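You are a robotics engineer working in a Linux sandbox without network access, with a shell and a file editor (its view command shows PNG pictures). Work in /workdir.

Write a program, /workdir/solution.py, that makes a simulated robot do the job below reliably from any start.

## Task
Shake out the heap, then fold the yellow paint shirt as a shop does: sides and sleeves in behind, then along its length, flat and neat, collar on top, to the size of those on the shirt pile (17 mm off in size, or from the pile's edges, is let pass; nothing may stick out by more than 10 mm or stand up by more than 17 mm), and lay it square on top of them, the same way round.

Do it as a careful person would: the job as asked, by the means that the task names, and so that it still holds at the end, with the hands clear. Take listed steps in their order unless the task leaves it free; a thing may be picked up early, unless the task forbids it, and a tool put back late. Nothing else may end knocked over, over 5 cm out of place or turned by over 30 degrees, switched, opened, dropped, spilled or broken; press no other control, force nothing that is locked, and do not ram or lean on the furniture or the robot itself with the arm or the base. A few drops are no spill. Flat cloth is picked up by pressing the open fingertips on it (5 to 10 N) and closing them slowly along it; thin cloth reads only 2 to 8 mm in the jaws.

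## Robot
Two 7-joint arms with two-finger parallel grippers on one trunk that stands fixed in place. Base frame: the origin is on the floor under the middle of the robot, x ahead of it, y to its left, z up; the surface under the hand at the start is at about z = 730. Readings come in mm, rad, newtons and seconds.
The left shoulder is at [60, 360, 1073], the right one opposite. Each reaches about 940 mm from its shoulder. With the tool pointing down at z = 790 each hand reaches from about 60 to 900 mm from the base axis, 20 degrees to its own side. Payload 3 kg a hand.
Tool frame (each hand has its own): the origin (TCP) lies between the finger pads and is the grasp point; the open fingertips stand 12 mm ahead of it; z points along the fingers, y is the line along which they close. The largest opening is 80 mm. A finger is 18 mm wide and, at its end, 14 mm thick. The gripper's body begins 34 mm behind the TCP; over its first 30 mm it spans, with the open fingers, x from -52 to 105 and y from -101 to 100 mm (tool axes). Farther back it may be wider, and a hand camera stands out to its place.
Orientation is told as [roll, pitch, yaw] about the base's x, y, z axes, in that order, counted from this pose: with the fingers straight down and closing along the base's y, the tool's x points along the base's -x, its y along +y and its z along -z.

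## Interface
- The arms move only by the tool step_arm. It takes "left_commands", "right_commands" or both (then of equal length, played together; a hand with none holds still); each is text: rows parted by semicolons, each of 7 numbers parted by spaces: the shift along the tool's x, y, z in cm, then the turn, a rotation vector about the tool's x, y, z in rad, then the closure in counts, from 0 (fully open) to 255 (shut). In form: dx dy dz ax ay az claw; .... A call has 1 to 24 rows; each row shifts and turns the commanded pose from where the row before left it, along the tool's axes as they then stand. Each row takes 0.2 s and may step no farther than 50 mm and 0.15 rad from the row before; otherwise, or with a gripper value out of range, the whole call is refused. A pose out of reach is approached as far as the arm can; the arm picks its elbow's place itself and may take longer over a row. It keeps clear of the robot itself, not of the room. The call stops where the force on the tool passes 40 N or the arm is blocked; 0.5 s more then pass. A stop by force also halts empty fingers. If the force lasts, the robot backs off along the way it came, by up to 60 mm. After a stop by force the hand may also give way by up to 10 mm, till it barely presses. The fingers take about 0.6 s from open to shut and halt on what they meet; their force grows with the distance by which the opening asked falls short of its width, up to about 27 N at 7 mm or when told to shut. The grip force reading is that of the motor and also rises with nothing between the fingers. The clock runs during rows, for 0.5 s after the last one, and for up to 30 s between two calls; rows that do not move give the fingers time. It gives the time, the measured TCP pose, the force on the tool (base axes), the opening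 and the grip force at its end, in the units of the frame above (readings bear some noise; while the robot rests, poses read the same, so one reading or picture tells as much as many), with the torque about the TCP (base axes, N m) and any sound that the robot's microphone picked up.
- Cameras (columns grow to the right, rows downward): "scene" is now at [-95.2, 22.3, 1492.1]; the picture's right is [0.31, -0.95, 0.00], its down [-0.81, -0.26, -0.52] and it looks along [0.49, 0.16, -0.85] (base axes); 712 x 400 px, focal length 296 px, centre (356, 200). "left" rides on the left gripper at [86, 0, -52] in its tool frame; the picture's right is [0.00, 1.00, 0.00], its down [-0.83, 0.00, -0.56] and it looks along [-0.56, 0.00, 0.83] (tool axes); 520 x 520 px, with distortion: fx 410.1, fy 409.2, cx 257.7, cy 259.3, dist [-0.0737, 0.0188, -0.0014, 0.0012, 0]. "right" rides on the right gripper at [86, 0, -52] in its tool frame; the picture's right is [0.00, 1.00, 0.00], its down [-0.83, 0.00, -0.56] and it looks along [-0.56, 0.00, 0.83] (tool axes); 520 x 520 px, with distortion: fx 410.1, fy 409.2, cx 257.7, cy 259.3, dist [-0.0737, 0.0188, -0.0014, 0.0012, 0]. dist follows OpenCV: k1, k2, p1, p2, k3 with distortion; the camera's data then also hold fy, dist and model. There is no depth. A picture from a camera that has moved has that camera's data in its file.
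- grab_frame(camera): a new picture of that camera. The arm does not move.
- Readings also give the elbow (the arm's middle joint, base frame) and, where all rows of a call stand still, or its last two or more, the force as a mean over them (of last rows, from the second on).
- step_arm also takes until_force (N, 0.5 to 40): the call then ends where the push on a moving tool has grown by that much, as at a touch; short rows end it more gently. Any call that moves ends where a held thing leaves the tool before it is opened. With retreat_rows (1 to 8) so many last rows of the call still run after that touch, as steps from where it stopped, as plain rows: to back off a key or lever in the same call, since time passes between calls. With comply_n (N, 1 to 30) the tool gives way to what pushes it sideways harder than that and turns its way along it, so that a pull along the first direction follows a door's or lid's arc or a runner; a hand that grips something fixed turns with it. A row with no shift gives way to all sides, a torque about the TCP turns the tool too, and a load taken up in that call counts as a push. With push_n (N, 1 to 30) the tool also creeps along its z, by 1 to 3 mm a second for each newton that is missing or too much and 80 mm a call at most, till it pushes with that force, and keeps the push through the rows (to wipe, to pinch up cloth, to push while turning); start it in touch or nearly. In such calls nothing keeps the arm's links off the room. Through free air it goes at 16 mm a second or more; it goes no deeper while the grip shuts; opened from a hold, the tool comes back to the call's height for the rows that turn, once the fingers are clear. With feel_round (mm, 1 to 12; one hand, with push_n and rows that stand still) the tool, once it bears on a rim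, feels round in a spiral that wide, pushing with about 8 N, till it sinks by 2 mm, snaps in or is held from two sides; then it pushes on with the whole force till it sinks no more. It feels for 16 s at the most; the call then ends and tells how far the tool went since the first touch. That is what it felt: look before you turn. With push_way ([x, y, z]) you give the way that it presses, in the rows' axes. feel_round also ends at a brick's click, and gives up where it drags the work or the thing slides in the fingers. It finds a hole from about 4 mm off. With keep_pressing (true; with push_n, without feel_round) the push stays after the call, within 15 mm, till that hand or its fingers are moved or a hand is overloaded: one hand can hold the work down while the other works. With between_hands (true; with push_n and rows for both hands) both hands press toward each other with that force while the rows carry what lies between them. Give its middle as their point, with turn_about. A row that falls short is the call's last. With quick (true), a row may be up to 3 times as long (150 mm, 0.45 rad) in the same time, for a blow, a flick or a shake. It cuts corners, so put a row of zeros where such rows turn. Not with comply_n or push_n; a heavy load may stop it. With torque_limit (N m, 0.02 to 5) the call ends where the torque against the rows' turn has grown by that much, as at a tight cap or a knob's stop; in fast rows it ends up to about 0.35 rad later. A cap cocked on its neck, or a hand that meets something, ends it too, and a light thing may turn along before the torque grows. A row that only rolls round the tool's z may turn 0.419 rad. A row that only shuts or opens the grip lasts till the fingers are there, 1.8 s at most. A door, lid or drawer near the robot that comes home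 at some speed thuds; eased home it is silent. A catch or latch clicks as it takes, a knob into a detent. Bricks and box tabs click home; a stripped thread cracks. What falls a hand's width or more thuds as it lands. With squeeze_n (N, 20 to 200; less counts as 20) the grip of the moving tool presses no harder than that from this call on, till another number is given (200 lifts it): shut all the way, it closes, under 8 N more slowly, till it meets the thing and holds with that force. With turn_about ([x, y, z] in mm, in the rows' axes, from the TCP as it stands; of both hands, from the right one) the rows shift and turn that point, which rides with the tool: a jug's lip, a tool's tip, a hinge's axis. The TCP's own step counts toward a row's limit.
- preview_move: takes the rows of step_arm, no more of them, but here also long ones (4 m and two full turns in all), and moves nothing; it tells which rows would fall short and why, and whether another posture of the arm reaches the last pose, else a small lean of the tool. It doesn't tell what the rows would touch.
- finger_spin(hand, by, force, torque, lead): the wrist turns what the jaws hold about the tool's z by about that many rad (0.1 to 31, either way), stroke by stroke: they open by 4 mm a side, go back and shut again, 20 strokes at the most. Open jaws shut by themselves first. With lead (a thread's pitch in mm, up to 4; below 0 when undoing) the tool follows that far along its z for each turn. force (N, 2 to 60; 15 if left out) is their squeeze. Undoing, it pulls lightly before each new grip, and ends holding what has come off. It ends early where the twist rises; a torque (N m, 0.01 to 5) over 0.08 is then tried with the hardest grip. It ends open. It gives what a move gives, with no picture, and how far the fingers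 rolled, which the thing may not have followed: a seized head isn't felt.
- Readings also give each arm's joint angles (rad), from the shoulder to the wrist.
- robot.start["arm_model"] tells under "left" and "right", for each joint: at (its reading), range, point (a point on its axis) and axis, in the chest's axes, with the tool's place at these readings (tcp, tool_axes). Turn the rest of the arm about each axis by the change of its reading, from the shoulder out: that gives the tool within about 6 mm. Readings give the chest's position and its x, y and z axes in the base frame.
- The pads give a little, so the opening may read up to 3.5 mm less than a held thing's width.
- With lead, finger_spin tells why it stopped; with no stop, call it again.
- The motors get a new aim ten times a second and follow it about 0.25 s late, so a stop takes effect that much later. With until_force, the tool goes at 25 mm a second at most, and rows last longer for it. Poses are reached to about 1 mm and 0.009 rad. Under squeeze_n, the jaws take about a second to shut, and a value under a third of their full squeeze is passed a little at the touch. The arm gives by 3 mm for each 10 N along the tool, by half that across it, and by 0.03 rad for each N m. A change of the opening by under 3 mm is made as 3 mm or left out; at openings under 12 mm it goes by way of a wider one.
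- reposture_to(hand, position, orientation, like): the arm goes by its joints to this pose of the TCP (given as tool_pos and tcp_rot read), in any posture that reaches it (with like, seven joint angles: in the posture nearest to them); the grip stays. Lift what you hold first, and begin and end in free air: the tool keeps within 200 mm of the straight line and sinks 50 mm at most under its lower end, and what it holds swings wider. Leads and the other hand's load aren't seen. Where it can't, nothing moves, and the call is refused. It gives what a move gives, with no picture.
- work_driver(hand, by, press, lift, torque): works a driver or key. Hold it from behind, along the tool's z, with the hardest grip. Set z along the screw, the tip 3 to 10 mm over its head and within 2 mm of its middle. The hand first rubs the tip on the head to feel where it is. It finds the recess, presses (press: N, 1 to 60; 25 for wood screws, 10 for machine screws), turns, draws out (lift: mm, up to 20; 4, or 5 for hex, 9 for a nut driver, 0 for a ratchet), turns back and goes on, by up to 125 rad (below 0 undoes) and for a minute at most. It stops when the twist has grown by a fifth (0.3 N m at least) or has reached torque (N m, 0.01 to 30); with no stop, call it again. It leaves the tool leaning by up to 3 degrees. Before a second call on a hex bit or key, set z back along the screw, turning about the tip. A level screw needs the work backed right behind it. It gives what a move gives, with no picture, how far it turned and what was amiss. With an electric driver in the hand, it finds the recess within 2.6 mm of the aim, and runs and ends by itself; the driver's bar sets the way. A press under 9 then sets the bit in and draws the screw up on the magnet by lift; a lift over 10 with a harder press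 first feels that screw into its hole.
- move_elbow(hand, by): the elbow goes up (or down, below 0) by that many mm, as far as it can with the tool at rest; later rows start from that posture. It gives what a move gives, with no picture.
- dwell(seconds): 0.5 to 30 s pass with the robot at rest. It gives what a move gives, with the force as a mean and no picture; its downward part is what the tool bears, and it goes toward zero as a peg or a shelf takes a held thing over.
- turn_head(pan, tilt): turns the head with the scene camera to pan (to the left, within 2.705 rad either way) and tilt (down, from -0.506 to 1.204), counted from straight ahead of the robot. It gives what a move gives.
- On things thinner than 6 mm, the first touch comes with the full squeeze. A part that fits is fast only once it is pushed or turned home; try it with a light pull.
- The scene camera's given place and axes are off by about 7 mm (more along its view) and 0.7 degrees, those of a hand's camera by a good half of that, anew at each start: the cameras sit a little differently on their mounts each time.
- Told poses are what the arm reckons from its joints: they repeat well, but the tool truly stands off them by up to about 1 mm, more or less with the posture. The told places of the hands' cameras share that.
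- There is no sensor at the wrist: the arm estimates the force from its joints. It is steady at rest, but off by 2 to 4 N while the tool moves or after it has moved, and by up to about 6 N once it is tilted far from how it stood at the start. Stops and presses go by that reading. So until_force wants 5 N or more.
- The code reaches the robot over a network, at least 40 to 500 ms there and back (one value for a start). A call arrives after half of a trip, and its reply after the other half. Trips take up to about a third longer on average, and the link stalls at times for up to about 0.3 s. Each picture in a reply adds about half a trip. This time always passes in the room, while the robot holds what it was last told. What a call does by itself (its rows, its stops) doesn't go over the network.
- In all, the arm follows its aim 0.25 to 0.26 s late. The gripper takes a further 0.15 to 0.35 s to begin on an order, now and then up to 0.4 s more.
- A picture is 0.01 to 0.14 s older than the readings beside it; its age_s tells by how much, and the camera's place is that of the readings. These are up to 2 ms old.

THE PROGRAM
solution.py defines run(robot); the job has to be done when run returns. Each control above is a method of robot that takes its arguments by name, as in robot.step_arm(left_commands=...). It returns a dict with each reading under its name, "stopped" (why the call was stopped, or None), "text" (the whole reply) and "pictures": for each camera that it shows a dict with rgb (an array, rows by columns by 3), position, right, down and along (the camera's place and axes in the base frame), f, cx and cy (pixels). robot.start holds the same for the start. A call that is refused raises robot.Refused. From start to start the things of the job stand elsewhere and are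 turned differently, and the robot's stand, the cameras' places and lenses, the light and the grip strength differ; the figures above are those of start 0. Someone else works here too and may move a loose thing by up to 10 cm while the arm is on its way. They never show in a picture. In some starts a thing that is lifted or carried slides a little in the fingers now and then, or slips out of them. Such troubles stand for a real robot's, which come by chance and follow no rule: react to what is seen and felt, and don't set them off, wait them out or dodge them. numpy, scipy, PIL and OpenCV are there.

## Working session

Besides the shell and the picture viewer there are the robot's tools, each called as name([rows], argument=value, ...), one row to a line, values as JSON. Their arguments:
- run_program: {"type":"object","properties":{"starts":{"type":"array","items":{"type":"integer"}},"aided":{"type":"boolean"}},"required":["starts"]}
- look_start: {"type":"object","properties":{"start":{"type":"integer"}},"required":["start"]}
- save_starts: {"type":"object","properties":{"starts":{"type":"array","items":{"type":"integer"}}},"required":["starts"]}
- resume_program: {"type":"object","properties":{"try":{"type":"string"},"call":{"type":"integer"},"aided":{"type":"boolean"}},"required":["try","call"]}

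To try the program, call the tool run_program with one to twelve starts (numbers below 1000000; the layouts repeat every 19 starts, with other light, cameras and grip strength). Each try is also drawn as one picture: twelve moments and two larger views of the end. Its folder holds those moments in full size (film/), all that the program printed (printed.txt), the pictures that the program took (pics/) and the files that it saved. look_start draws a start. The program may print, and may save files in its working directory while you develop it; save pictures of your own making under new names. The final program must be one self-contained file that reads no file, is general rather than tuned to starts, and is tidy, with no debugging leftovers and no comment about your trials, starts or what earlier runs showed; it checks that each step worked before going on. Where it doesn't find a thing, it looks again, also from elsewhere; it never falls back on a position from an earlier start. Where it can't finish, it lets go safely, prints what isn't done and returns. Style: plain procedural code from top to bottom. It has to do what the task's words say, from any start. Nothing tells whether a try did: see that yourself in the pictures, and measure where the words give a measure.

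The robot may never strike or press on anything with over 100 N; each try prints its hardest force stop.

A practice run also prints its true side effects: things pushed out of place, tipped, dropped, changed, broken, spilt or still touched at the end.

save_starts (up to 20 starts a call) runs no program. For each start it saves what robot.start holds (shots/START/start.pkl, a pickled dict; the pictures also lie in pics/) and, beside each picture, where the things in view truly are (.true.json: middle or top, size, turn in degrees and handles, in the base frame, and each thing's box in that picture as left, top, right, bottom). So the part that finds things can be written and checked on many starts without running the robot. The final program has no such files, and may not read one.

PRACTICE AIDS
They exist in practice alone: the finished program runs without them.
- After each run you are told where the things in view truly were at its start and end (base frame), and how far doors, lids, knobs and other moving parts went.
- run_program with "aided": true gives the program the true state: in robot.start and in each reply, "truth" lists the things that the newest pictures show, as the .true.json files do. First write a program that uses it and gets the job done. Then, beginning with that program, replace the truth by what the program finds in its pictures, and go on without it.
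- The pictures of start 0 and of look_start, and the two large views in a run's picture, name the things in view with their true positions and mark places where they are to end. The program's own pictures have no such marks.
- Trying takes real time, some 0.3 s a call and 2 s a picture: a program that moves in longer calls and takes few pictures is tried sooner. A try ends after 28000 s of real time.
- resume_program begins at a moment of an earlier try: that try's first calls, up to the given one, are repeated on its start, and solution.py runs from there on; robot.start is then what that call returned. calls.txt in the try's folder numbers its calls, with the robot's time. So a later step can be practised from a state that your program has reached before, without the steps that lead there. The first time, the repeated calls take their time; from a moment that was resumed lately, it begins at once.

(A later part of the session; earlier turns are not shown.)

View /tmp/s.png

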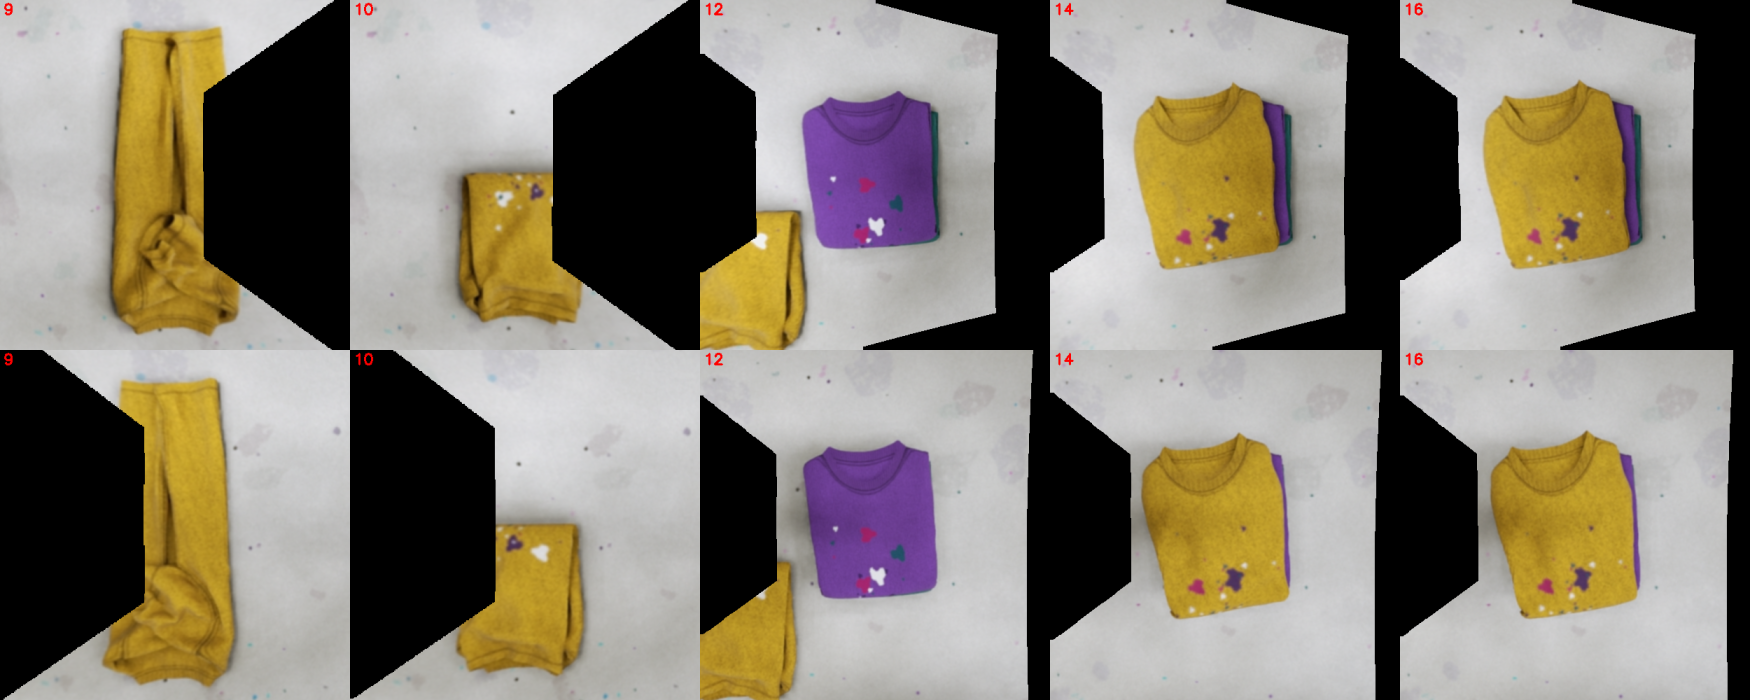

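```bash
cd /workdir; wc -l src/*.py; cat src/a_head.py
```

```text
  128 src/a_head.py
  118 src/b_move.py
  186 src/c_see.py
  195 src/d_look.py
  671 src/e_job.py
 1298 total
"""Shakes out the yellow shirt, folds it as a shop does and lays it on the shirt pile.

Lengths are in mm and angles in rad, in the base frame. A pose is (position, rotation matrix).
"""
from types import SimpleNamespace

import cv2
import numpy as np
from scipy.optimize import least_squares
from scipy.spatial import cKDTree
from scipy.spatial.transform import Rotation

# The robot.
HANDS = ('left', 'right')
SIDE = {'left': 1, 'right': -1}
OTHER = {'left': 'right', 'right': 'left'}
SHOULDER = {hand: np.array([60.0, 360.0 * SIDE[hand]]) for hand in HANDS}
FINGERS_DOWN = np.diag([-1.0, 1.0, -1.0])
CAMERA_AT, CAMERA_LOOKS = np.array([86.0, 0, -52]), np.array([-0.56, 0, 0.83])    # in the tool frame
FINGERTIP, WRIST = 12.0, 207            # from the TCP ahead to the fingertips and back to the wrist
REACH, EASY_REACH = 785, (365, 768)     # level distance from shoulder to wrist when working on the table
ELBOW_ROOM = 115                        # least distance in y between hands that work beside each other
POSTURE = {'left': [0.0, 0.0, 0.5, 1.82, -0.2, 1.4, -1.0], 'right': [-1.4, 0.45, 1.9, 1.96, -0.62, 1.5, -0.92]}
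PARKING = {'left': (500, 260), 'right': (480, -400)}
TABLE = 730.0

# The shirt. Points of its body are (distance from the hem, distance from the middle line).
HEM_CORNER, ARMPIT, SHOULDER_SEAM, COLLAR_TIP = (0, 160), (255, 160), (388, 138), (430, 55)
PLY = 3.0                               # thickness of the flat shirt, front and back together
PRESS, TOUCH = 3.5, 1.6                 # how far the arm gives in a pinch; height of fingertips that drag the cloth

# Shaking out. Here and below, a bite is how far inside the cloth's edge a pinch takes hold.
SHAKE = np.array([(0, 0, 90), (0, 0, 0), (0, 0, 90), (0, 0, 0)])
TIP_ROUNDS, HEM_ROUNDS = 13, 10         # most tries at laying the shirt out by its tips and by its hem
HEM_SCORE, OPEN_AREA = -1.5, 80000      # least score of a hem; least footprint of a shirt that can be turned
FLAT_MISS, BLOTS = (6, 16), 500         # a flat shirt's mean and worst miss from the pattern; paint that marks its front
TIP_OPENING, LAY_OPENING, LAY_BITE, LAY_LEAN, SLACK = 50, 38, 27, 0.45, 12
HEM_X, SHUFFLE = 755, 100               # where the hem lies for folding; the slide that rolls out a sleeve

# Folding in the sides. Pairs are for the hand at the hem and the hand at the sleeve.
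NARROW, TAPER = 3, 35                   # the sleeves come in to so much less than the pile's width, the hem farther
CORNER_STATION, SIDE_OPENING, SIDE_BITE = 24, 34, np.array([22, 26])
SIDE_OVERRUN, SIDE_LEAN, SIDE_HEIGHTS = np.array([10, -14]), (0.17, 0.45), (20, 36)    # where the hands let go
SIDE_SLACK, DUCK = 9, 0.32
WIDTH_MISS = 21

# Folding along the length.
SHORT, HEM_LOSS = 2, 18                 # the packet is so much shorter than the pile; cloth that the bend takes up
HEM_SPAN, HEM_OPENING, HEM_BITE, HEM_INWARD = 114, 38, 27, 0.15
HEM_SLACK, HEM_LEAN, HEM_HEIGHT = 26, 0.55, 50
LENGTH_MISS = 17

# Sliding the pile.
PUSHER, GYRATION = 14, 80               # from the TCP to the fingers' flank; the pile's radius of gyration
PUSH_OFFSETS = (-38, 12)                # the stretch of the pile's side that bears a push, from its middle
PUSH_TILT, PUSH_LOW = 0.48, 2.5         # lean and height of the fingers on the way back
HANDOVER = -210                         # the y at which the right hand takes over from the left

# Stacking.
PILE_LOFT, PILE_RIM = 7, 4.5            # the pile is so much higher and wider than its top looks
END_SPAN, END_OPENING, END_BITE, END_INWARD = 130, 48, 32, 0.125                       # the hold on the packet's fold
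END_LEAN, END_CLEAR, END_REST, END_SLIT, END_SWEEP = 0.5, 16, 21.5, 28, 55             # setting it down and letting go
STRETCH, OVER, DRIFT, SKEW = 12, 15, 4.5, 0.025                                        # allowances for the hanging packet
EDGE_MISS, STICK_OUT = 16, 12
PATS = [(30, 66), (30, 33), (30, 0), (30, -33), (30, -66), (-62, -66), (-62, 0), (-62, 66)]
TUCKS, TUCK_OPENING, TUCK_DEPTH = (-25, 25, 75), 18, 12

now = SimpleNamespace()     # the robot, its last readings and commanded poses, and what is known of the table


class Setback(Exception):
    """A step did not come out as it should."""


# ---------------------------------------------------------------- geometry

def turn(vector):
    return Rotation.from_rotvec(vector).as_matrix()


def unit(vector):
    return np.asarray(vector, float) / np.linalg.norm(vector)


def left_of(direction):
    return np.array([-direction[1], direction[0]])


def turned(direction, angle):
    return np.cos(angle) * np.asarray(direction) + np.sin(angle) * left_of(direction)


def angle_between(first, second):
    return np.arctan2(left_of(first) @ second, np.dot(first, second))


def distance(a, b):
    return np.linalg.norm(np.subtract(a, b), axis=-1)


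def at_height(point, height):
    return np.array([point[0], point[1], TABLE + height])


def rotation_of(attitude):
    """Fingers down with the camera at a heading, then the fingertips leaned toward x and y."""
    heading, lean_x, lean_y = attitude
    return turn([lean_y, -lean_x, 0]) @ turn([0, 0, heading - np.pi]) @ FINGERS_DOWN


def tips_at(point, height, rotation):
    """The pose that puts the fingertips so high over this point of the table."""
    return at_height(point, height + 9 * abs(rotation[2, 0])) - FINGERTIP * rotation[:, 2], rotation


def attitude_of(hand, rotation):
    """The inverse of rotation_of, with the heading counted within the range of this hand's wrist."""
    fingers = rotation[:, 2]
    lean = fingers[:2] / np.sinc(np.arccos(np.clip(-fingers[2], -1, 1)) / np.pi)
    camera = turn([-lean[1], lean[0], 0]) @ rotation[:, 0]
    heading = (SIDE[hand] * np.arctan2(camera[1], camera[0]) + 0.9) % (2 * np.pi) - 0.9
    return np.array([SIDE[hand] * heading, *lean])


def facing(camera, lean=(0, 0)):
    return rotation_of((np.arctan2(camera[1], camera[0]), *lean))
```

```bash
cd /workdir; cat src/e_job.py
```

```text
# ---------------------------------------------------------------- handling cloth

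def check_hold(hands):
    if any(now.reading[hand + '_width'] < 1.0 for hand in hands):
        raise Setback('the fingers hold no cloth')


def check_unmoved(cloth, hand, point):
    """Compares the cloth round this point, seen from the hand above it, with the last look."""
    corner = np.round(point) - 50
    colours, seen = from_above(picture_from(hand), corner, (100, 100), cloth.level)
    before = cv2.getRectSubPix(cloth.patch * 255, (100, 100), tuple(corner - cloth.corner + 49.5)) > 127
    if seen.sum() > 2000 and np.mean((is_yellow(colours) != before)[seen]) > 0.3:
        raise Setback('the shirt has been moved')


def over(spots, height, opening, step=45):
    """The waypoint that puts the fingertips so high over {hand: (point, rotation)}."""
    return {'step': step, **{hand: (*tips_at(point, height, rotation), opening) for hand, (point, rotation) in spots.items()}}


def pinch(cloth, spots, opening, thickness=PLY, via=()):
    """Presses the open fingertips on the cloth at {hand: (point, rotation)} and closes them."""
    def pressing(heights):
        return {'step': 5, **{hand: (*tips_at(point, heights[hand], rotation), opening) for hand, (point, rotation) in spots.items()}}

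    move(*via, over(spots, 110, opening))
    for hand, (point, _) in spots.items():
        check_unmoved(cloth, hand, point)
    heights, lowest = dict.fromkeys(spots, thickness - PRESS), min(thickness - PRESS - 0.7, 0.8)
    attempt(move, over(spots, thickness + 25, opening), over(spots, thickness + 8, opening, 18), pressing(heights))
    for _ in range(4):
        give = {hand: pose(hand)[0][2] - now.aim[hand][0][2] for hand in spots}
        wrong = [hand for hand in spots if give[hand] > PRESS + 1.3 or (give[hand] < PRESS - 1.0 and heights[hand] > lowest)]
        if not wrong:
            break
        heights.update({hand: max(heights[hand] + give[hand] - PRESS, lowest) for hand in wrong})
        move(pressing(heights))
    if not attempt(set_opening, spots, 0):      # a fingertip has caught on the table; the hands have given way since
        move(shifted(spots, [0, 0, 0.5]))
        set_opening(spots, 0)
    check_hold(spots)


def let_go(way, opening):
    """Lets the held edge fall flat and draws the hands off along this way and upward."""
    check_hold(HANDS)
    set_opening(HANDS, opening)
    move(shifted(HANDS, [*(25 * way), 15], step=15), shifted(HANDS, [*(25 * way), 80]))


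def turn_over(ends, slack):
    """Carries what the hands hold to {hand: pose}, over an arc that is so much lower than a half circle."""
    starts = {hand: now.aim[hand] for hand in ends}
    longest = max(distance(starts[hand][0], ends[hand][0]) for hand in ends)
    paths = {hand: [] for hand in ends}
    for angle in np.linspace(0, np.pi, max(8, int(longest / 24)) + 1)[1:]:
        part = (1 - np.cos(angle)) / 2
        for hand, (goal, rotation) in ends.items():
            start = starts[hand][0]
            rise = ((distance(start[:2], goal[:2]) - (goal - start)[2]) / 2 - slack) * np.sin(angle)
            swing = Rotation.from_matrix(rotation @ starts[hand][1].T).as_rotvec()
            paths[hand].append((start + (goal - start) * part + [0, 0, rise], turn(swing * part) @ starts[hand][1], 0))
    play(paths)


def slide(strokes, via=()):
    """Sets the shut fingertips on the cloth and draws it over the table through a list of {hand: (point, rotation)}."""
    move(*via, over(strokes[0], 100, 0), over(strokes[0], 16, 0))
    attempt(move, *[over(spots, TOUCH, 0, 10) for spots in strokes])
    move(shifted(HANDS, [0, 0, 100]))


def apart(spots):
    """The waypoint from which hands that work one behind the other come in, each from its own side."""
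    return {hand: (at_height((np.clip(point[0], 460, 720), now.lane + 125 * SIDE[hand]), 200), facing((1, 0)))
            for hand, (point, _) in spots.items()}


# ---------------------------------------------------------------- shaking out

def share_out(points):
    """Gives each hand one of two points: the one on its side, or the far one to the arm that is nearer."""
    a, b = points
    far_side = np.clip((a[1] + b[1]) / 400, -0.5, 0.5)
    return dict(zip(HANDS, (a, b) if (a - b) @ [far_side, 1] > 0 else (b, a)))


def far_tips(cloth):
    """The two tips of the cloth that lie farthest apart."""
    outline = cloth.outline[::2]
    gaps = distance(outline[:, None], outline)
    return outline[list(np.unravel_index(gaps.argmax(), gaps.shape))]


def flank_tips(cloth):
    """The tip that stands out most beside the far tips, and the one of those that is farther from it."""
    a, b = far_tips(cloth)
    flank = cloth.outline[np.abs((cloth.outline - a) @ left_of(b - a)).argmax()]
    return flank, max(a, b, key=lambda tip: distance(tip, flank))


def tip_spots(cloth, choose=far_tips):
    """Where to pinch two tips of the cloth."""
    tips = share_out(choose(cloth))
    cells = np.argwhere(cloth.patch)[::5, ::-1] + cloth.corner
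    spots = {}
    for hand, side in SIDE.items():
        outward = unit(tips[hand] - cells[distance(cells, tips[hand]) < 45].mean(0))
        swing = angle_between((0, side), outward + side * unit(tips['left'] - tips['right']))
        camera = turned((0, side), np.clip(swing, -1.1, 1.1))
        point = tips[hand] - 34 * outward
        spots[hand] = point, facing(camera, reach_lean(hand, point, left_of(camera)))
    return spots


def hem_spots(cloth, hem):
    """Where to pinch the hem near its two ends."""
    ends = share_out(hem.ends)
    spots = {}
    for hand, side in SIDE.items():
        camera = side * unit(ends['left'] - ends['right'])
        point = ends[hand] - 18 * camera
        near = cloth.outline[(np.abs((cloth.outline - point) @ camera) < 5) & (distance(cloth.outline, point) < 50)]
        if len(near):
            point = point + hem.inward * np.min((near - point) @ hem.inward)
        point = point + hem.inward * (LAY_BITE - LAY_OPENING / 2)
        spots[hand] = point, facing(camera, reach_lean(hand, point, left_of(camera)))
    return spots


def at_hand(spots):
    """Whether both hands reach their spots and stand beside each other there; crossed arms swing their elbows out."""
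    return within_reach(spots) and spots['left'][0][1] - spots['right'][0][1] > ELBOW_ROOM


def shake(hands):
    play({hand: [(now.aim[hand][0] + stroke, now.aim[hand][1], 0) for stroke in SHAKE] for hand in hands}, quick=True)


def shake_and_lay():
    """Lifts what both hands hold, draws it taut, shakes it and lays it out away from the robot."""
    span = distance(now.aim['left'][0], now.aim['right'][0])
    move(shifted(HANDS, [15, 0, 80]), abreast(400, 470, max(span - 10, 150)))
    check_hold(HANDS)
    move({'step': 10, **abreast(400, 470, 470)}, until_force=6)
    check_hold(HANDS)
    span = distance(pose('left')[0], pose('right')[0]) - SLACK
    move(abreast(400, 470, span))
    shake(HANDS)
    end = max(690, now.front + 425)
    spare = REACH - distance((end, abs(now.lane) - span / 2), SHOULDER['right'])
    lean = np.clip(spare / WRIST, 0, LAY_LEAN)
    move(abreast(end - 435, 440, span), {'step': 35, **abreast(end - 35, 85, span, -0.8 * lean)},
         {'step': 20, **abreast(end, 60, span, -lean)})
    check_hold(HANDS)
    set_opening(HANDS, 40)
    off = min(25, 8 + 50 * lean)
    move({'step': 15, **abreast(end + off, 75, span, 0.005 * off - lean)}, abreast(end + off, 150, span))


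def trail_out(cloth, hand):
    """Lets the shirt hang from one tip and draws it out over the table, so that a free corner or sleeve trails behind."""
    side = SIDE[hand]
    near, far = np.array([max(330, now.front + 100), now.lane - 110 * side]), np.array([max(710, now.front + 440), now.lane + 225 * side])
    rotation = facing((0, side))
    park(OTHER[hand])
    pinch(cloth, {hand: tip_spots(cloth)[hand]}, TIP_OPENING, thickness=3 * PLY)
    move(shifted([hand], [0, 0, 120]), {hand: (at_height((500, now.lane + 60 * side), 490), rotation)})
    shake([hand])
    move({hand: (at_height((500, now.lane), 520),)}, {hand: (at_height(near, 500),)}, {'step': 30, hand: (at_height(far, 45),)})
    check_hold([hand])
    set_opening([hand], 40)
    move(shifted([hand], [0, 0, 120]))


def turn_round(cloth, hem, angle):
    """Turns the spread shirt on the table by about this angle, and leaves its hem within easy reach."""
    middle, to_hem = cloth.middle, turned(hem.middle - cloth.middle, angle)
    steps = int(abs(angle) / 1.2) + 1
    swing = angle / steps * (1.15 if steps > 1 else 1.05)
    for step in range(steps):
        goal, strokes = np.array([now.front + 320, now.lane - 50]), []
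        if step == steps - 1:
            goal = np.array([np.clip(goal[0], now.front + 90 - to_hem[0], 725 - to_hem[0]), now.lane - 20])
        for part in np.linspace(0, 1, 7):
            across = turned((0, 1), (part - 0.5) * swing)
            strokes.append({hand: (middle + part * (goal - middle) + 105 * side * across, facing(side * across, -0.1 * side * across))
                            for hand, side in SIDE.items()})
        slide(strokes)
        middle = goal


def read_shirt():
    """Looks at the shirt; gives the look, its likeliest hem and its place, or None for those that don't show."""
    cloth = look()
    edges = straight_edges(cloth)
    if not edges or edges[0].score < HEM_SCORE:
        return cloth, None, None
    shirt = fit_body(cloth, edges[0])
    flat = shirt.miss < FLAT_MISS[0] and shirt.worst < FLAT_MISS[1] and shirt.axis[0] < -0.97 and cloth.blots < BLOTS
    return cloth, edges[0], shirt if flat else None


def lay_by_hem(cloth, hem):
    """Lays the shirt out by its hem, or first turns it so that it will come to lie on its front; False if neither can be."""
    # Laid out by its hem, the shirt turns over if the hem lay nearest, and stays as it is otherwise.
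    angle = angle_between(hem.inward, (1 if cloth.blots > BLOTS else -1, 0))
    spots = hem_spots(cloth, hem)
    if cloth.area > OPEN_AREA and (abs(angle) > 0.9 or not at_hand(spots)):
        turn_round(cloth, hem, angle)
    elif abs(hem.inward[0]) > 0.5 and at_hand(spots):
        pinch(cloth, spots, LAY_OPENING, thickness=PLY if hem.stitch > 0.05 else 2 * PLY)
        shake_and_lay()
    else:
        return False
    return True


def lay_by_tips(cloth, choose):
    """Lays the shirt out by the tips chosen so, or with no choice after trailing it; gives the next choice.

    Held by its far tips, it may hang doubled over its diagonal; two neighbouring tips then open it.
    Folds that are caught in the pinches come out only when it is trailed.
    """
    if not choose or not at_hand(tip_spots(cloth, choose)):
        for hand in HANDS if within_reach({'left': tip_spots(cloth)['left']}) else HANDS[::-1]:
            trail_out(cloth, hand)
            cloth = look()
        choose = far_tips
    if at_hand(tip_spots(cloth, choose)):
        pinch(cloth, tip_spots(cloth, choose), TIP_OPENING, thickness=3 * PLY)
        shake_and_lay()
    return flank_tips if choose is far_tips else None


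def spread_out():
    """Shakes and lays the shirt until it lies flat on its front, collar toward the robot."""
    hem_rounds, choose = 0, far_tips
    while True:
        cloth, hem, shirt = read_shirt()
        if shirt:
            return shirt
        if hem and hem_rounds < HEM_ROUNDS and lay_by_hem(cloth, hem):
            hem_rounds += 1
        elif now.tip_rounds < TIP_ROUNDS:
            hem_rounds, now.tip_rounds = 0, now.tip_rounds + 1
            choose = lay_by_tips(cloth, choose)
        else:
            raise Setback('the shirt does not lie flat')


def in_file(shirt, far_hand, points, leans=(0, 0)):
    """Spots for both hands on one side of the shirt, near the hem and near the sleeve, with the fingertips leaned outward.

    The near hand ducks under the other arm as far as either of them reaches across.
    """
    outward, near_hand = SIDE[far_hand] * across_of(shirt), OTHER[far_hand]
    far_lean = reach_lean(far_hand, points[0] - leans[0] * WRIST * outward, outward)
    crossing = max((distance(points[1], SHOULDER[near_hand]) - 520) / 100, (distance(points[0], SHOULDER[far_hand]) - 740) / 50)
    duck = DUCK * np.clip(crossing, 0, 1)
    return {far_hand: (points[0], facing(-shirt.axis, far_lean + leans[0] * outward)),
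            near_hand: (points[1], facing(-shirt.axis, -duck * shirt.axis + leans[1] * outward))}


def draw_out_sleeves(shirt):
    """Slides the shirt to the right and back, so that the table rolls out the sleeve that trails."""
    for hand, sleeve, middle_line in (('right', 135, now.lane - SHUFFLE), ('left', 185, now.lane + 5)):
        goal = SimpleNamespace(hem=np.array([max(HEM_X, now.front + 410), middle_line]), axis=np.array([-1.0, 0]))
        marks = np.array([70, 305]), SIDE[hand] * np.array([125, sleeve])
        strokes = [in_file(place, hand, to_table(place, *marks), (0.15, 0.15)) for place in (shirt, goal)]
        slide(strokes, via=[apart(strokes[0])])
        move(apart(strokes[1]))
        if hand == 'right':
            shirt = fit_body(look(), SimpleNamespace(middle=goal.hem, inward=goal.axis))


# ---------------------------------------------------------------- folding

def reach_across(cloth, shirt, along, side):
    """How far the cloth reaches to this side of the shirt's middle line, so far from the hem."""
    points = to_shirt(shirt, cloth.outline)
    near = side * points[np.abs(points[:, 0] - along) < 9, 1]
    if not np.any(near > 0):
        raise Setback('the shirt has shifted')
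    return np.median(near[near > near.max() - 15])


def sleeve_tip(cloth, shirt, side):
    """How far from the hem the sleeve on this side reaches out farthest."""
    alongs = np.arange(290, 345, 5)
    return alongs[np.argmax([reach_across(cloth, shirt, along, side) for along in alongs])]


def fold_side(cloth, shirt, hand, creases):
    """Folds this hand's side and sleeve over the back, to lie so far from the middle line at the hem and at the sleeve."""
    side = SIDE[hand]
    alongs = np.array([CORNER_STATION, sleeve_tip(cloth, shirt, side)])
    held = np.array([reach_across(cloth, shirt, along, side) for along in alongs]) - SIDE_BITE
    flaps = held - creases
    # Closing, the fingers draw the whole shirt outward by half of their opening.
    starts = to_table(shirt, alongs, side * (held + SIDE_OPENING / 2))
    ends = to_table(shirt, alongs, side * (creases - flaps + SIDE_OPENING / 2 - SIDE_OVERRUN))
    spots = in_file(shirt, hand, starts)
    pinch(cloth, spots, SIDE_OPENING, via=[apart(spots)])
    turn_over({name: tips_at(point, height, rotation)
               for (name, (point, rotation)), height in zip(in_file(shirt, hand, ends, SIDE_LEAN).items(), SIDE_HEIGHTS)}, SIDE_SLACK)
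    let_go(-side * across_of(shirt), 34)
    move(apart(spots))


def fold_first_side(widths):
    """Folds in the left side of the flat shirt; gives the place where the shirt lay."""
< truncated lines 314-348 >
...ss))
    pinch(cloth, spots, HEM_OPENING, thickness=2 * PLY)
    turn_over(ends, HEM_SLACK)
    let_go(strip.axis, 40)


def fold_shirt():
    """Shakes out and folds the shirt; gives the packet's rectangle."""
    width, length = now.pile.width - NARROW, now.pile.length - SHORT
    widths = np.array([width - TAPER, width])
    draw_out_sleeves(spread_out())
    shirt = insist(2, fold_first_side, widths)
    insist(2, fold_second_side, shirt, widths)
    insist(2, fold_length, shirt.axis, width, length)
    packet = box_round(look(3 * PLY).outline, shirt.axis)
    if abs(packet.length - length) > LENGTH_MISS or abs(packet.width - width) > WIDTH_MISS:
        raise Setback('the shirt did not fold to the size of the pile')
    return packet


# ---------------------------------------------------------------- moving the pile

def along_arc(pile, run, bend):
    """The pile after it has slid so far to its left (to its right below 0), turning by so much for each mm."""
    swing = abs(run) * bend
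    chord = run * np.sinc(swing / 2 / np.pi) * turned(left_of(pile.axis), swing / 2)
    return SimpleNamespace(**{**vars(pile), 'middle': pile.middle + chord, 'axis': turned(pile.axis, swing)})


def push_point(pile, run, bend, gap=0.0):
    """Where the fingertips bear on the pile's side to drive it along such an arc."""
    offset = np.clip(np.sign(run) * bend * GYRATION ** 2, *PUSH_OFFSETS)
    return pile.middle - np.sign(run) * left_of(pile.axis) * (pile.width / 2 + PUSHER + gap) + offset * pile.axis


def push_tilt(run):
    """On the way back the pushing hand leans clear of the shirt on top."""
    return PUSH_TILT if run < 0 else 0.0


def overreach(hand, pile, run, bend):
    """The forward lean that this hand needs to push the pile."""
    wrist = push_point(pile, run, bend) + np.sin(push_tilt(run)) * WRIST * left_of(pile.axis)
    return max(distance(wrist, SHOULDER[hand]) - REACH + 45 * push_tilt(run), 0) / (0.8 * WRIST)


def plan_route(pile, side, misses):
    """Two arcs (run, bend) toward this side that keep the right hand within reach and the misses of the end small."""
    def arcs(x):
        return [(side * x[0], x[1] / 1e4), (side * x[2], x[3] / 1e4)]

    def cost(x):
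        place, strain = pile, []
        for run, bend in arcs(x):
            strain += [overreach('right', along_arc(place, part * run, bend), run, bend) - 0.15 for part in (0, 0.5, 1)]
            place = along_arc(place, run, bend)
        return [*misses(place), *np.maximum(strain, 0) / 0.025, *(x / [500, 100, 500, 100])]

    fits = [least_squares(cost, [run, bend, run, -bend], bounds=([1, -65] * 2, [400, 65] * 2))
            for run in (100, 200) for bend in (-45, -15, 15, 45)]
    return arcs(min(fits, key=lambda fit: fit.cost).x)


def push_pile(hand, arcs):
    """Pushes the pile along the arcs with the open fingertips, low against the bottom shirt."""
    def behind(place, gap=0.0, rise=0.0, step=8):
        lean, across = np.clip(overreach(hand, place, run, bend) - nearer / WRIST, 0, 0.25), left_of(place.axis)
        point = push_point(place, run, bend, gap) - nearer * place.axis
        height = low + 35 * lean + rise
        return {'step': step, hand: (*tips_at(point, height, facing(-across, lean * place.axis - push_tilt(run) * across)), opening)}

    opening = 80 if arcs[0][0] < 0 or overreach(hand, now.pile, *arcs[0]) < 0.08 else 56
    low = PUSH_LOW if arcs[0][0] < 0 else 4
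    for number, (run, bend) in enumerate(arcs):
        places = [along_arc(now.pile, part * run, bend) for part in np.linspace(0, 1, int(abs(run) / 15) + 2)]
        # Tilted fingers ride up on the pile unless both are low; so the hand pushes nearer to the robot rather than lean.
        room = (push_point(now.pile, run, bend) - now.pile.middle) @ now.pile.axis - PUSH_OFFSETS[0] if run < 0 else 0
        nearer = min(WRIST * max(overreach(hand, place, run, bend) for place in places), room)
        if number == 0:
            move(behind(now.pile, 20, 130, 45), behind(now.pile, 20, 25, 45))
            now.home = now.home or now.pile
        move(behind(now.pile, 14, step=15))
        for _ in range(3):
            through = attempt(move, *[behind(place) for place in places])
            places = places[np.argmin([distance(behind(place)[hand][0], pose(hand)[0]) for place in places]):]
            now.pile = places[-1 if through else 0]
            if through:
                break
            # The fingertips have ridden up on the cloth, or else caught on the table.
            low += -1 if pose(hand)[0][2] > behind(now.pile)[hand][0][2] + 3 else 1.2
        move(behind(now.pile, 14, step=15))
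    move(behind(now.pile, 22, 130, 45))


def berth_misses(pile, packet):
    """How badly a place suits the pile: both hands must reach all over it, and it must leave the packet free."""
    across = left_of(pile.axis)
    extent = sum(np.abs(box.axis) * box.length + np.abs(left_of(box.axis)) * box.width for box in (pile, packet)) / 2
    gaps = (pile.middle - packet.middle) * [1, -1] - extent
    overs = [distance(pile.middle + 128 * pile.axis + 65 * across, SHOULDER['left']) - 870,
             465 - distance(pile.middle - 82 * pile.axis - 65 * across, SHOULDER['right']),
             distance(pile.middle + 195 * across, SHOULDER['right']) - 795,
             np.min([55, 22] - gaps)]
    return [*np.maximum(overs, 0) / 8, pile.axis[1] / 0.2]


def home_misses(pile):
    return [*(pile.middle - now.home.middle) / 5, angle_between(pile.axis, now.home.axis) / 0.06]


def park(hand):
    unwind(hand, at_height(PARKING[hand], 400), facing((0, SIDE[hand])))


def fetch_pile(packet):
    """Slides the pile to where both hands reach it, and measures it there."""
    park('left')
    for pushes, leeway in enumerate((2.5, 3, 5, 7)):
        now.pile = measure_pile(now.pile.middle)
        if np.max(np.abs(berth_misses(now.pile, packet))) < leeway:
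            return
        if pushes < 3:
            push_pile('right', plan_route(now.pile, 1, lambda place: berth_misses(place, packet)))
    raise Setback('the pile did not follow the push')


def track_pile():
    """Measures the pile anew, by the yellow shirt where that covers it."""
    park('left')
    pictures = pile_pictures(now.pile.middle)
    cloth = map_on_pile(pictures)
    if cloth:
        box = box_round(cloth.outline, now.pile.axis)
        now.pile = SimpleNamespace(**{**vars(now.pile), 'middle': box.middle, 'axis': box.axis})
    else:
        now.pile = read_pile(pictures, now.pile.middle) or measure_pile()


def return_pile():
    """Slides the pile back to where it stood; the left hand begins where the right one doesn't reach."""
    if not now.home:
        return
    for _ in range(4):
        track_pile()
        if distance(now.pile.middle, now.home.middle) < 35 and now.pile.axis @ now.home.axis > np.cos(0.4):
            return
        park('right')
        if overreach('right', now.pile, -1, 0) > 0.1 and now.pile.middle[1] > HANDOVER + 35:
            push_pile('left', [(HANDOVER - now.pile.middle[1], 0)])
        else:
            push_pile('right', plan_route(now.pile, -1, home_misses))
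    raise Setback('the pile is not back in its place')


# ---------------------------------------------------------------- stacking

def side_by_side(point, axis, lean, aside=END_INWARD):
    """Spots for both hands on the packet's fold, whose middle is at this point; both lean aside for the left one's reach."""
    across = left_of(axis)
    return {hand: (point + side * END_SPAN / 2 * across, facing(side * across, lean * axis - (aside + side * END_INWARD) * across))
            for hand, side in SIDE.items()}


def pick_up(cloth, packet):
    """Takes the packet by its fold and lifts it until it hangs."""
    ahead, hang = packet.axis * np.sign(packet.axis[0]), packet.length - END_BITE
    fold = packet.middle - packet.axis * (packet.length / 2 - END_BITE + END_OPENING / 2)
    pinch(cloth, side_by_side(fold, ahead, 0, 0), END_OPENING, thickness=4 * PLY)
    move(*[over(side_by_side(fold + packet.axis * hang * (1 - np.cos(angle)), ahead, 0.2 * angle, 0), 10 + hang * np.sin(angle), 0)
           for angle in np.linspace(0, 1.3, 11)[1:]],
         over(side_by_side(fold + packet.axis * hang * 0.8, ahead, 0.3, 0), hang + now.pile.height + 45, 0, 25))
    check_hold(HANDS)


def lay_on(length):
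    """Lays the hanging packet of this length on the middle of the pile, collar end first and front on top."""
    axis = turned(now.pile.axis, SKEW)
    across, hang, top = left_of(axis), length - END_BITE, now.pile.height + PILE_LOFT
    end = now.pile.middle + axis * (END_REST - length / 2) + across * DRIFT
    start = end + axis * (hang + OVER)
    lean = np.clip((distance(start + END_SPAN / 2 * across, SHOULDER['left']) - 820) / 130, END_LEAN, 0.9)
    move(over(side_by_side(start, axis, lean), top + hang + 35, 0, 30))
    check_hold(HANDS)
    move(over(side_by_side(start, axis, lean), top + hang + 8, 0, 15),
         over(side_by_side(end + 25 * axis, axis, END_LEAN), top + END_CLEAR + 18, 0, 20),
         over(side_by_side(end, axis, END_LEAN), top + END_CLEAR, 0, 12))
    check_hold(HANDS)
    set_opening(HANDS, END_SLIT)
    move(shifted(HANDS, [*(-END_SWEEP * axis), 0], step=12),
         over(side_by_side(end - (END_SWEEP + 10) * axis, axis, -0.1), top + 110, END_SLIT))


def transfer(packet):
    """Turns the packet over from the table onto the pile, unless it lies there already."""
    cloth = look(3 * PLY)
    found = box_round(cloth.outline, packet.axis)
    if distance(found.middle, now.pile.middle) < 100:
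        return
    if max(abs(found.length - packet.length), abs(found.width - packet.width)) > 20 or found.axis @ packet.axis < 0.8:
        raise Setback('the folded shirt has come undone')
    pick_up(cloth, found)
    lay_on(found.length + STRETCH)
    inspect()


def map_on_pile(pictures):
    """The footprint of the yellow shirt if it lies on the pile, else None."""
    cloth = map_cloth(pictures, now.pile.middle, TABLE + now.pile.height + PILE_LOFT + 10, (440, 440))
    return cloth if cloth and distance(cloth.middle, now.pile.middle) < 110 else None


def inspect():
    """Looks at the shirt on the pile; gives the look and how far its edges stand out: (collar, left), (fold, right)."""
    park('left')
    cloth = map_on_pile(pile_pictures(now.pile.middle))
    if not cloth:
        raise Setback('the shirt does not lie on the pile')
    points = (cloth.outline - now.pile.middle) @ np.column_stack([now.pile.axis, left_of(now.pile.axis)])
    return cloth, np.array([points.max(0), -points.min(0)]) - np.array([now.pile.length, now.pile.width]) / 2 - PILE_RIM


def lies_square(overhangs):
    return -EDGE_MISS < overhangs.min() and overhangs.max() < STICK_OUT


def tuck_in():
    """Nudges both sides of the shirt in to the pile's edges, wherever it stands out over them."""
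    axis, across = now.pile.axis, left_of(now.pile.axis)
    points = (inspect()[0].outline - now.pile.middle) @ np.column_stack([axis, across])
    edge = now.pile.width / 2 + PILE_RIM

    def beside(along, gaps, height, step):
        spots = {}
        for (hand, side), gap in zip(SIDE.items(), gaps):
            outward = now.pile.middle + along * axis + side * edge * across - SHOULDER[hand]
            lean = unit(outward) * max(np.linalg.norm(outward) - 745, 0) / WRIST
            spots[hand] = now.pile.middle + along * axis + side * (edge + 9 + gap) * across, facing(side * across, lean)
        return over(spots, now.pile.height + height, TUCK_OPENING, step)

    overhangs = {along: (points[np.abs(points[:, 0] - along) < 25, 1:] * [1, -1]).max(0, initial=0) - edge for along in TUCKS}
    stations = [along for along in TUCKS if overhangs[along].max() > 4]
    if not stations:
        return
    hands_up()
    move(beside(stations[0], (34, 34), 100, 45))
    for along in stations:
        # The cloth springs back, so the fingers rise over the pile's rim and go on a little.
        move(beside(along, (34, 34), -1, 25), beside(along, (2, 2), -1, 8), beside(along, (2, 2), PILE_LOFT + 2, 6),
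             beside(along, -np.clip(overhangs[along], -2, TUCK_DEPTH), PILE_LOFT + 2, 4), beside(along, (34, 34), PILE_LOFT + 2, 12))
    move(beside(stations[-1], (34, 34), 130, 45))


def pat_flat():
    """Presses the shirt down at a few places, above all where the sleeves lie."""
    axis, across, top = now.pile.axis, left_of(now.pile.axis), now.pile.height + PILE_LOFT
    rotation = facing(-across, 0.2 * across)
    park('left')
    for along, aside in PATS:
        spot = {'right': (now.pile.middle + along * axis + aside * across, rotation)}
        move({'right': (at_height(now.aim['right'][0], max(now.aim['right'][0][2] - TABLE, top + 62)),)}, over(spot, top + 50, 44))
        move(over(spot, top + 2, 44, 5), until_force=12)
    move(shifted(['right'], [0, 0, 120]))


# ---------------------------------------------------------------- the job

def withdraw():
    """Sets down what the hands hold, lets go of it and raises them."""
    middle = np.mean([now.aim[hand][0] for hand in HANDS], axis=0)
    if any(now.opening[hand] == 0 and now.reading[hand + '_width'] >= 1.0 for hand in HANDS) and middle[2] > TABLE + 160:
        clear = np.array([max(470, now.front + 140), now.lane, middle[2]])
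        attempt(move, shifted(HANDS, clear - middle), shifted(HANDS, at_height(clear, 110) - middle, step=25))
    attempt(set_opening, HANDS, 40)
    raised = {hand: (place - 60 * rotation[:, 2] + [0, 0, 30],) for hand, (place, rotation) in now.aim.items()
              if place[2] < TABLE + 200}
    if raised:
        attempt(move, {'step': 20, **raised})
    attempt(hands_up)


def insist(tries, step, *arguments):
    """Runs a step; after a setback the hands withdraw, and it is begun anew."""
    for left in reversed(range(tries)):
        try:
            return step(*arguments)
        except Setback:
            withdraw()
            if not left:
                raise


def get_bearings():
    calibrate()
    cloth = look()
    now.pile = measure_pile()
    survey(cloth, now.pile)


def fold_and_stack():
    insist(2, return_pile)      # in case that an earlier round has left it out of place
    packet = insist(3, fold_shirt)
    insist(2, fetch_pile, packet)
    insist(3, transfer, packet)


def do_job():
    insist(2, get_bearings)
    insist(2, fold_and_stack)
    pat_flat()
    attempt(insist, 1, tuck_in)
    if not lies_square(inspect()[1]):
        raise Setback('the shirt does not lie square on the pile')


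def run(robot):
    now.robot, now.reading, now.mount, now.lane, now.front, now.home = robot, robot.start, {}, -40.0, 300.0, None
    now.tip_rounds = 0
    now.aim = {hand: pose(hand) for hand in HANDS}
    now.opening = dict.fromkeys(HANDS, 80)
    for tries, step in ((1, do_job), (2, return_pile)):
        try:
            insist(tries, step)
        except Setback as setback:
            print('Not done:', setback)
```

```bash
cd /workdir; cp -r src src_034; sed -i 's/^STRETCH, OVER, DRIFT, SKEW = 12, 15, 4.5, 0.025 /STRETCH, OVER, DRIFT, SKEW = 12, 15, 3.0, 0.025 /' src/a_head.py; grep -n DRIFT src/a_head.py; cat src/a_head.py src/b_move.py src/c_see.py src/d_look.py src/e_job.py > solution.py; python -m py_compile solution.py && echo ok; python -m pyflakes solution.py 2>&1 | head; grep -nE "open\(|pickle|imwrite|truth|print\(|np\.save|import " solution.py; sed -n 310,350p src/e_job.py; cat src/b_move.py
```

```text
63:STRETCH, OVER, DRIFT, SKEW = 12, 15, 3.0, 0.025                                        # allowances for the hanging packet
ok
python3.13: No module named pyflakes
5:from types import SimpleNamespace
7:import cv2
8:import numpy as np
9:from scipy.optimize import least_squares
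10:from scipy.spatial import cKDTree
11:from scipy.spatial.transform import Rotation
1298:            print('Not done:', setback)


def fold_first_side(widths):
    """Folds in the left side of the flat shirt; gives the place where the shirt lay."""
    cloth, _, shirt = read_shirt()
    if not shirt:
        raise Setback('the shirt does not lie flat')
    fold_side(cloth, shirt, 'left', widths / 2)
    return shirt


def fold_second_side(shirt, widths):
    """Checks the first fold, and folds in the right side to these widths at the hem and at the sleeves."""
    cloth = look(2 * PLY)
    folded = np.array([reach_across(cloth, shirt, along, 1) for along in (CORNER_STATION, 320)])
    left_over = folded[0] + reach_across(cloth, shirt, CORNER_STATION, -1) - HEM_CORNER[1]
    if abs(left_over - widths[0] / 2) > WIDTH_MISS or abs(np.diff(folded - widths / 2)) > 1.5 * WIDTH_MISS:
        raise Setback('the first side did not fold in straight')
    fold_side(cloth, shirt, 'right', widths - folded)


def fold_length(axis, width, length):
    """Checks the sides, and folds the hem up over the back, to lie on its middle."""
    cloth = look(2 * PLY)
    strip = box_round(cloth.outline, axis)
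    if abs(strip.width - width) > WIDTH_MISS or abs(strip.length - COLLAR_TIP[0]) > 2 * LENGTH_MISS:
        raise Setback('the sides did not fold in to the width of the pile')
    strip.hem, across = strip.middle - strip.axis * strip.length / 2, across_of(strip)
    left, right = (reach_across(cloth, strip, HEM_BITE, side) for side in (1, -1))
    half_span, points = max(left + right - 28, HEM_SPAN) / 2, to_shirt(strip, cloth.outline)
    spots, ends = {}, {}
    for hand, side in SIDE.items():
        line = (left - right) / 2 + side * half_span
        held = points[np.abs(points[:, 1] - line) < 8, 0].min() + HEM_BITE
        start = to_table(strip, held - HEM_OPENING / 2, line)
        inward = np.clip((distance(start, SHOULDER[hand]) - 700) / 250, HEM_INWARD, 0.34)
        spots[hand] = start, facing(side * across, -side * inward * across)
        end = to_table(strip, 2 * (strip.length - length) - held - HEM_OPENING / 2 - HEM_LOSS, side * half_span)
        ends[hand] = tips_at(end, HEM_HEIGHT, facing(side * across, -HEM_LEAN * strip.axis - side * HEM_INWARD * across))
    pinch(cloth, spots, HEM_OPENING, thickness=2 * PLY)
    turn_over(ends, HEM_SLACK)
# ---------------------------------------------------------------- moving

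def call(control, **arguments):
    try:
        reply = getattr(now.robot, control)(**arguments)
    except now.robot.Refused as refusal:
        follow_aim(True)
        raise Setback(f'{control} was refused: {refusal}') from None
    now.reading = {**now.reading, **reply}
    return reply


def pose(hand):
    tilt = Rotation.from_euler('xyz', now.reading[hand + '_tcp_rot']).as_matrix()
    return np.array(now.reading[hand + '_tool_pos'], float), tilt @ FINGERS_DOWN


def follow_aim(cut_short):
    """Keeps the commanded poses in step with the robot's, which start anew after a stop."""
    for hand in HANDS:
        (aim, aim_turn), (place, place_turn) = now.aim[hand], pose(hand)
        free = place[2] > TABLE + 90 and np.linalg.norm(now.reading[hand + '_force']) < 6
        share = 1.0 if cut_short or distance(aim, place) > 15 else 0.3 if free else 0.0
        slip = Rotation.from_matrix(place_turn @ aim_turn.T).as_rotvec()
        now.aim[hand] = aim + share * (place - aim), turn(share * slip) @ aim_turn


def play(paths, **options):
    """Runs each hand through its list of (position, rotation, opening), one row each."""
    for first in range(0, len(next(iter(paths.values()))), 24):
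        commands = {}
        for hand, path in paths.items():
            rows = []
            for place, rotation, opening in path[first:first + 24]:
                aim, aim_turn = now.aim[hand]
                row = *(aim_turn.T @ (place - aim) / 10), *Rotation.from_matrix(aim_turn.T @ rotation).as_rotvec()
                rows.append(' '.join(f'{value:.4f}' for value in row) + f' {round(255 * (1 - opening / 80))}')
                now.aim[hand], now.opening[hand] = (place, rotation), opening
            commands[hand + '_commands'] = ';'.join(rows)
        reply = call('step_arm', **commands, **options)
        lag = max(distance(now.aim[hand][0], pose(hand)[0]) for hand in paths)
        fell_short = 'out of reach' in reply['text']
        follow_aim(fell_short or bool(reply['stopped']))
        if reply['stopped'] and 'as much as was asked' in reply['stopped']:
            return
        if reply['stopped'] or (fell_short and lag > 10):
            raise Setback(reply['stopped'] or 'a move was out of reach')


def move(*waypoints, **options):
    """Goes through waypoints, each {hand: (position, rotation, opening)}; what is None or left out stays.

    A waypoint's 'step' is its longest row in mm.
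    """
    hands = [hand for hand in HANDS if any(hand in waypoint for waypoint in waypoints)]
    last = {hand: (*now.aim[hand], now.opening[hand]) for hand in hands}
    paths = {hand: [] for hand in hands}
    for waypoint in waypoints:
        goal = {hand: [old if new is None else new for old, new in zip(last[hand], (*waypoint.get(hand, ()), None, None, None))]
                for hand in hands}
        swing = {hand: attitude_of(hand, goal[hand][1]) - attitude_of(hand, last[hand][1]) for hand in hands}
        rows = int(max(max(distance(goal[hand][0], last[hand][0]) / waypoint.get('step', 45),
                           np.linalg.norm(swing[hand]) / 0.125) for hand in hands)) + 1
        for hand in hands:
            place, attitude = last[hand][0], attitude_of(hand, last[hand][1])
            paths[hand] += [(place + (goal[hand][0] - place) * part, rotation_of(attitude + swing[hand] * part), goal[hand][2])
                            for part in np.arange(1, rows + 1) / rows]
        last = goal
    play(paths, **options)


def attempt(step, *arguments):
    """Runs a step that may be cut short without harm; tells whether it went through."""
    try:
        step(*arguments)
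    except Setback:
        return False
    return True


def shifted(hands, shift, **extra):
    return {**{hand: (now.aim[hand][0] + shift,) for hand in hands}, **extra}


def set_opening(hands, opening):
    move({hand: (None, None, opening) for hand in hands})


def abreast(x, height, span, forward=0.0, inward=0.0):
    """Both hands side by side over the work lane, cameras outward."""
    return {hand: (at_height((x, now.lane + side * span / 2), height), facing((0, side), (forward, -side * inward)))
            for hand, side in SIDE.items()}


def reach_lean(hand, point, closing):
    """The lean, at right angles to the closing line, that a hand needs for a far or very near point on the table."""
    outward = point - SHOULDER[hand]
    way, reach = left_of(closing) * np.sign(left_of(closing) @ outward), np.linalg.norm(outward)
    lever = WRIST * max(way @ outward / reach, 0.6)
    return way * np.clip((reach - np.clip(reach, *EASY_REACH)) / lever, -0.4, 0.4)


def within_reach(spots):
    """Whether each hand reaches its (point on the table, rotation)."""
    return all(310 < distance(point - WRIST * rotation[:2, 2], SHOULDER[hand]) < REACH for hand, (point, rotation) in spots.items())


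def unwind(hand, place, rotation):
    """Goes to a pose in free air by the joints, which brings elbow and wrist back to their usual posture."""
    try:
        reply = call('reposture_to', hand=hand, position=place.tolist(), like=POSTURE[hand],
                     orientation=Rotation.from_matrix(rotation @ FINGERS_DOWN).as_euler('xyz').tolist())
    except Setback:
        move({hand: (place, rotation)})
        return
    now.aim[hand] = pose(hand)
    if reply['stopped']:
        raise Setback(reply['stopped'])
```

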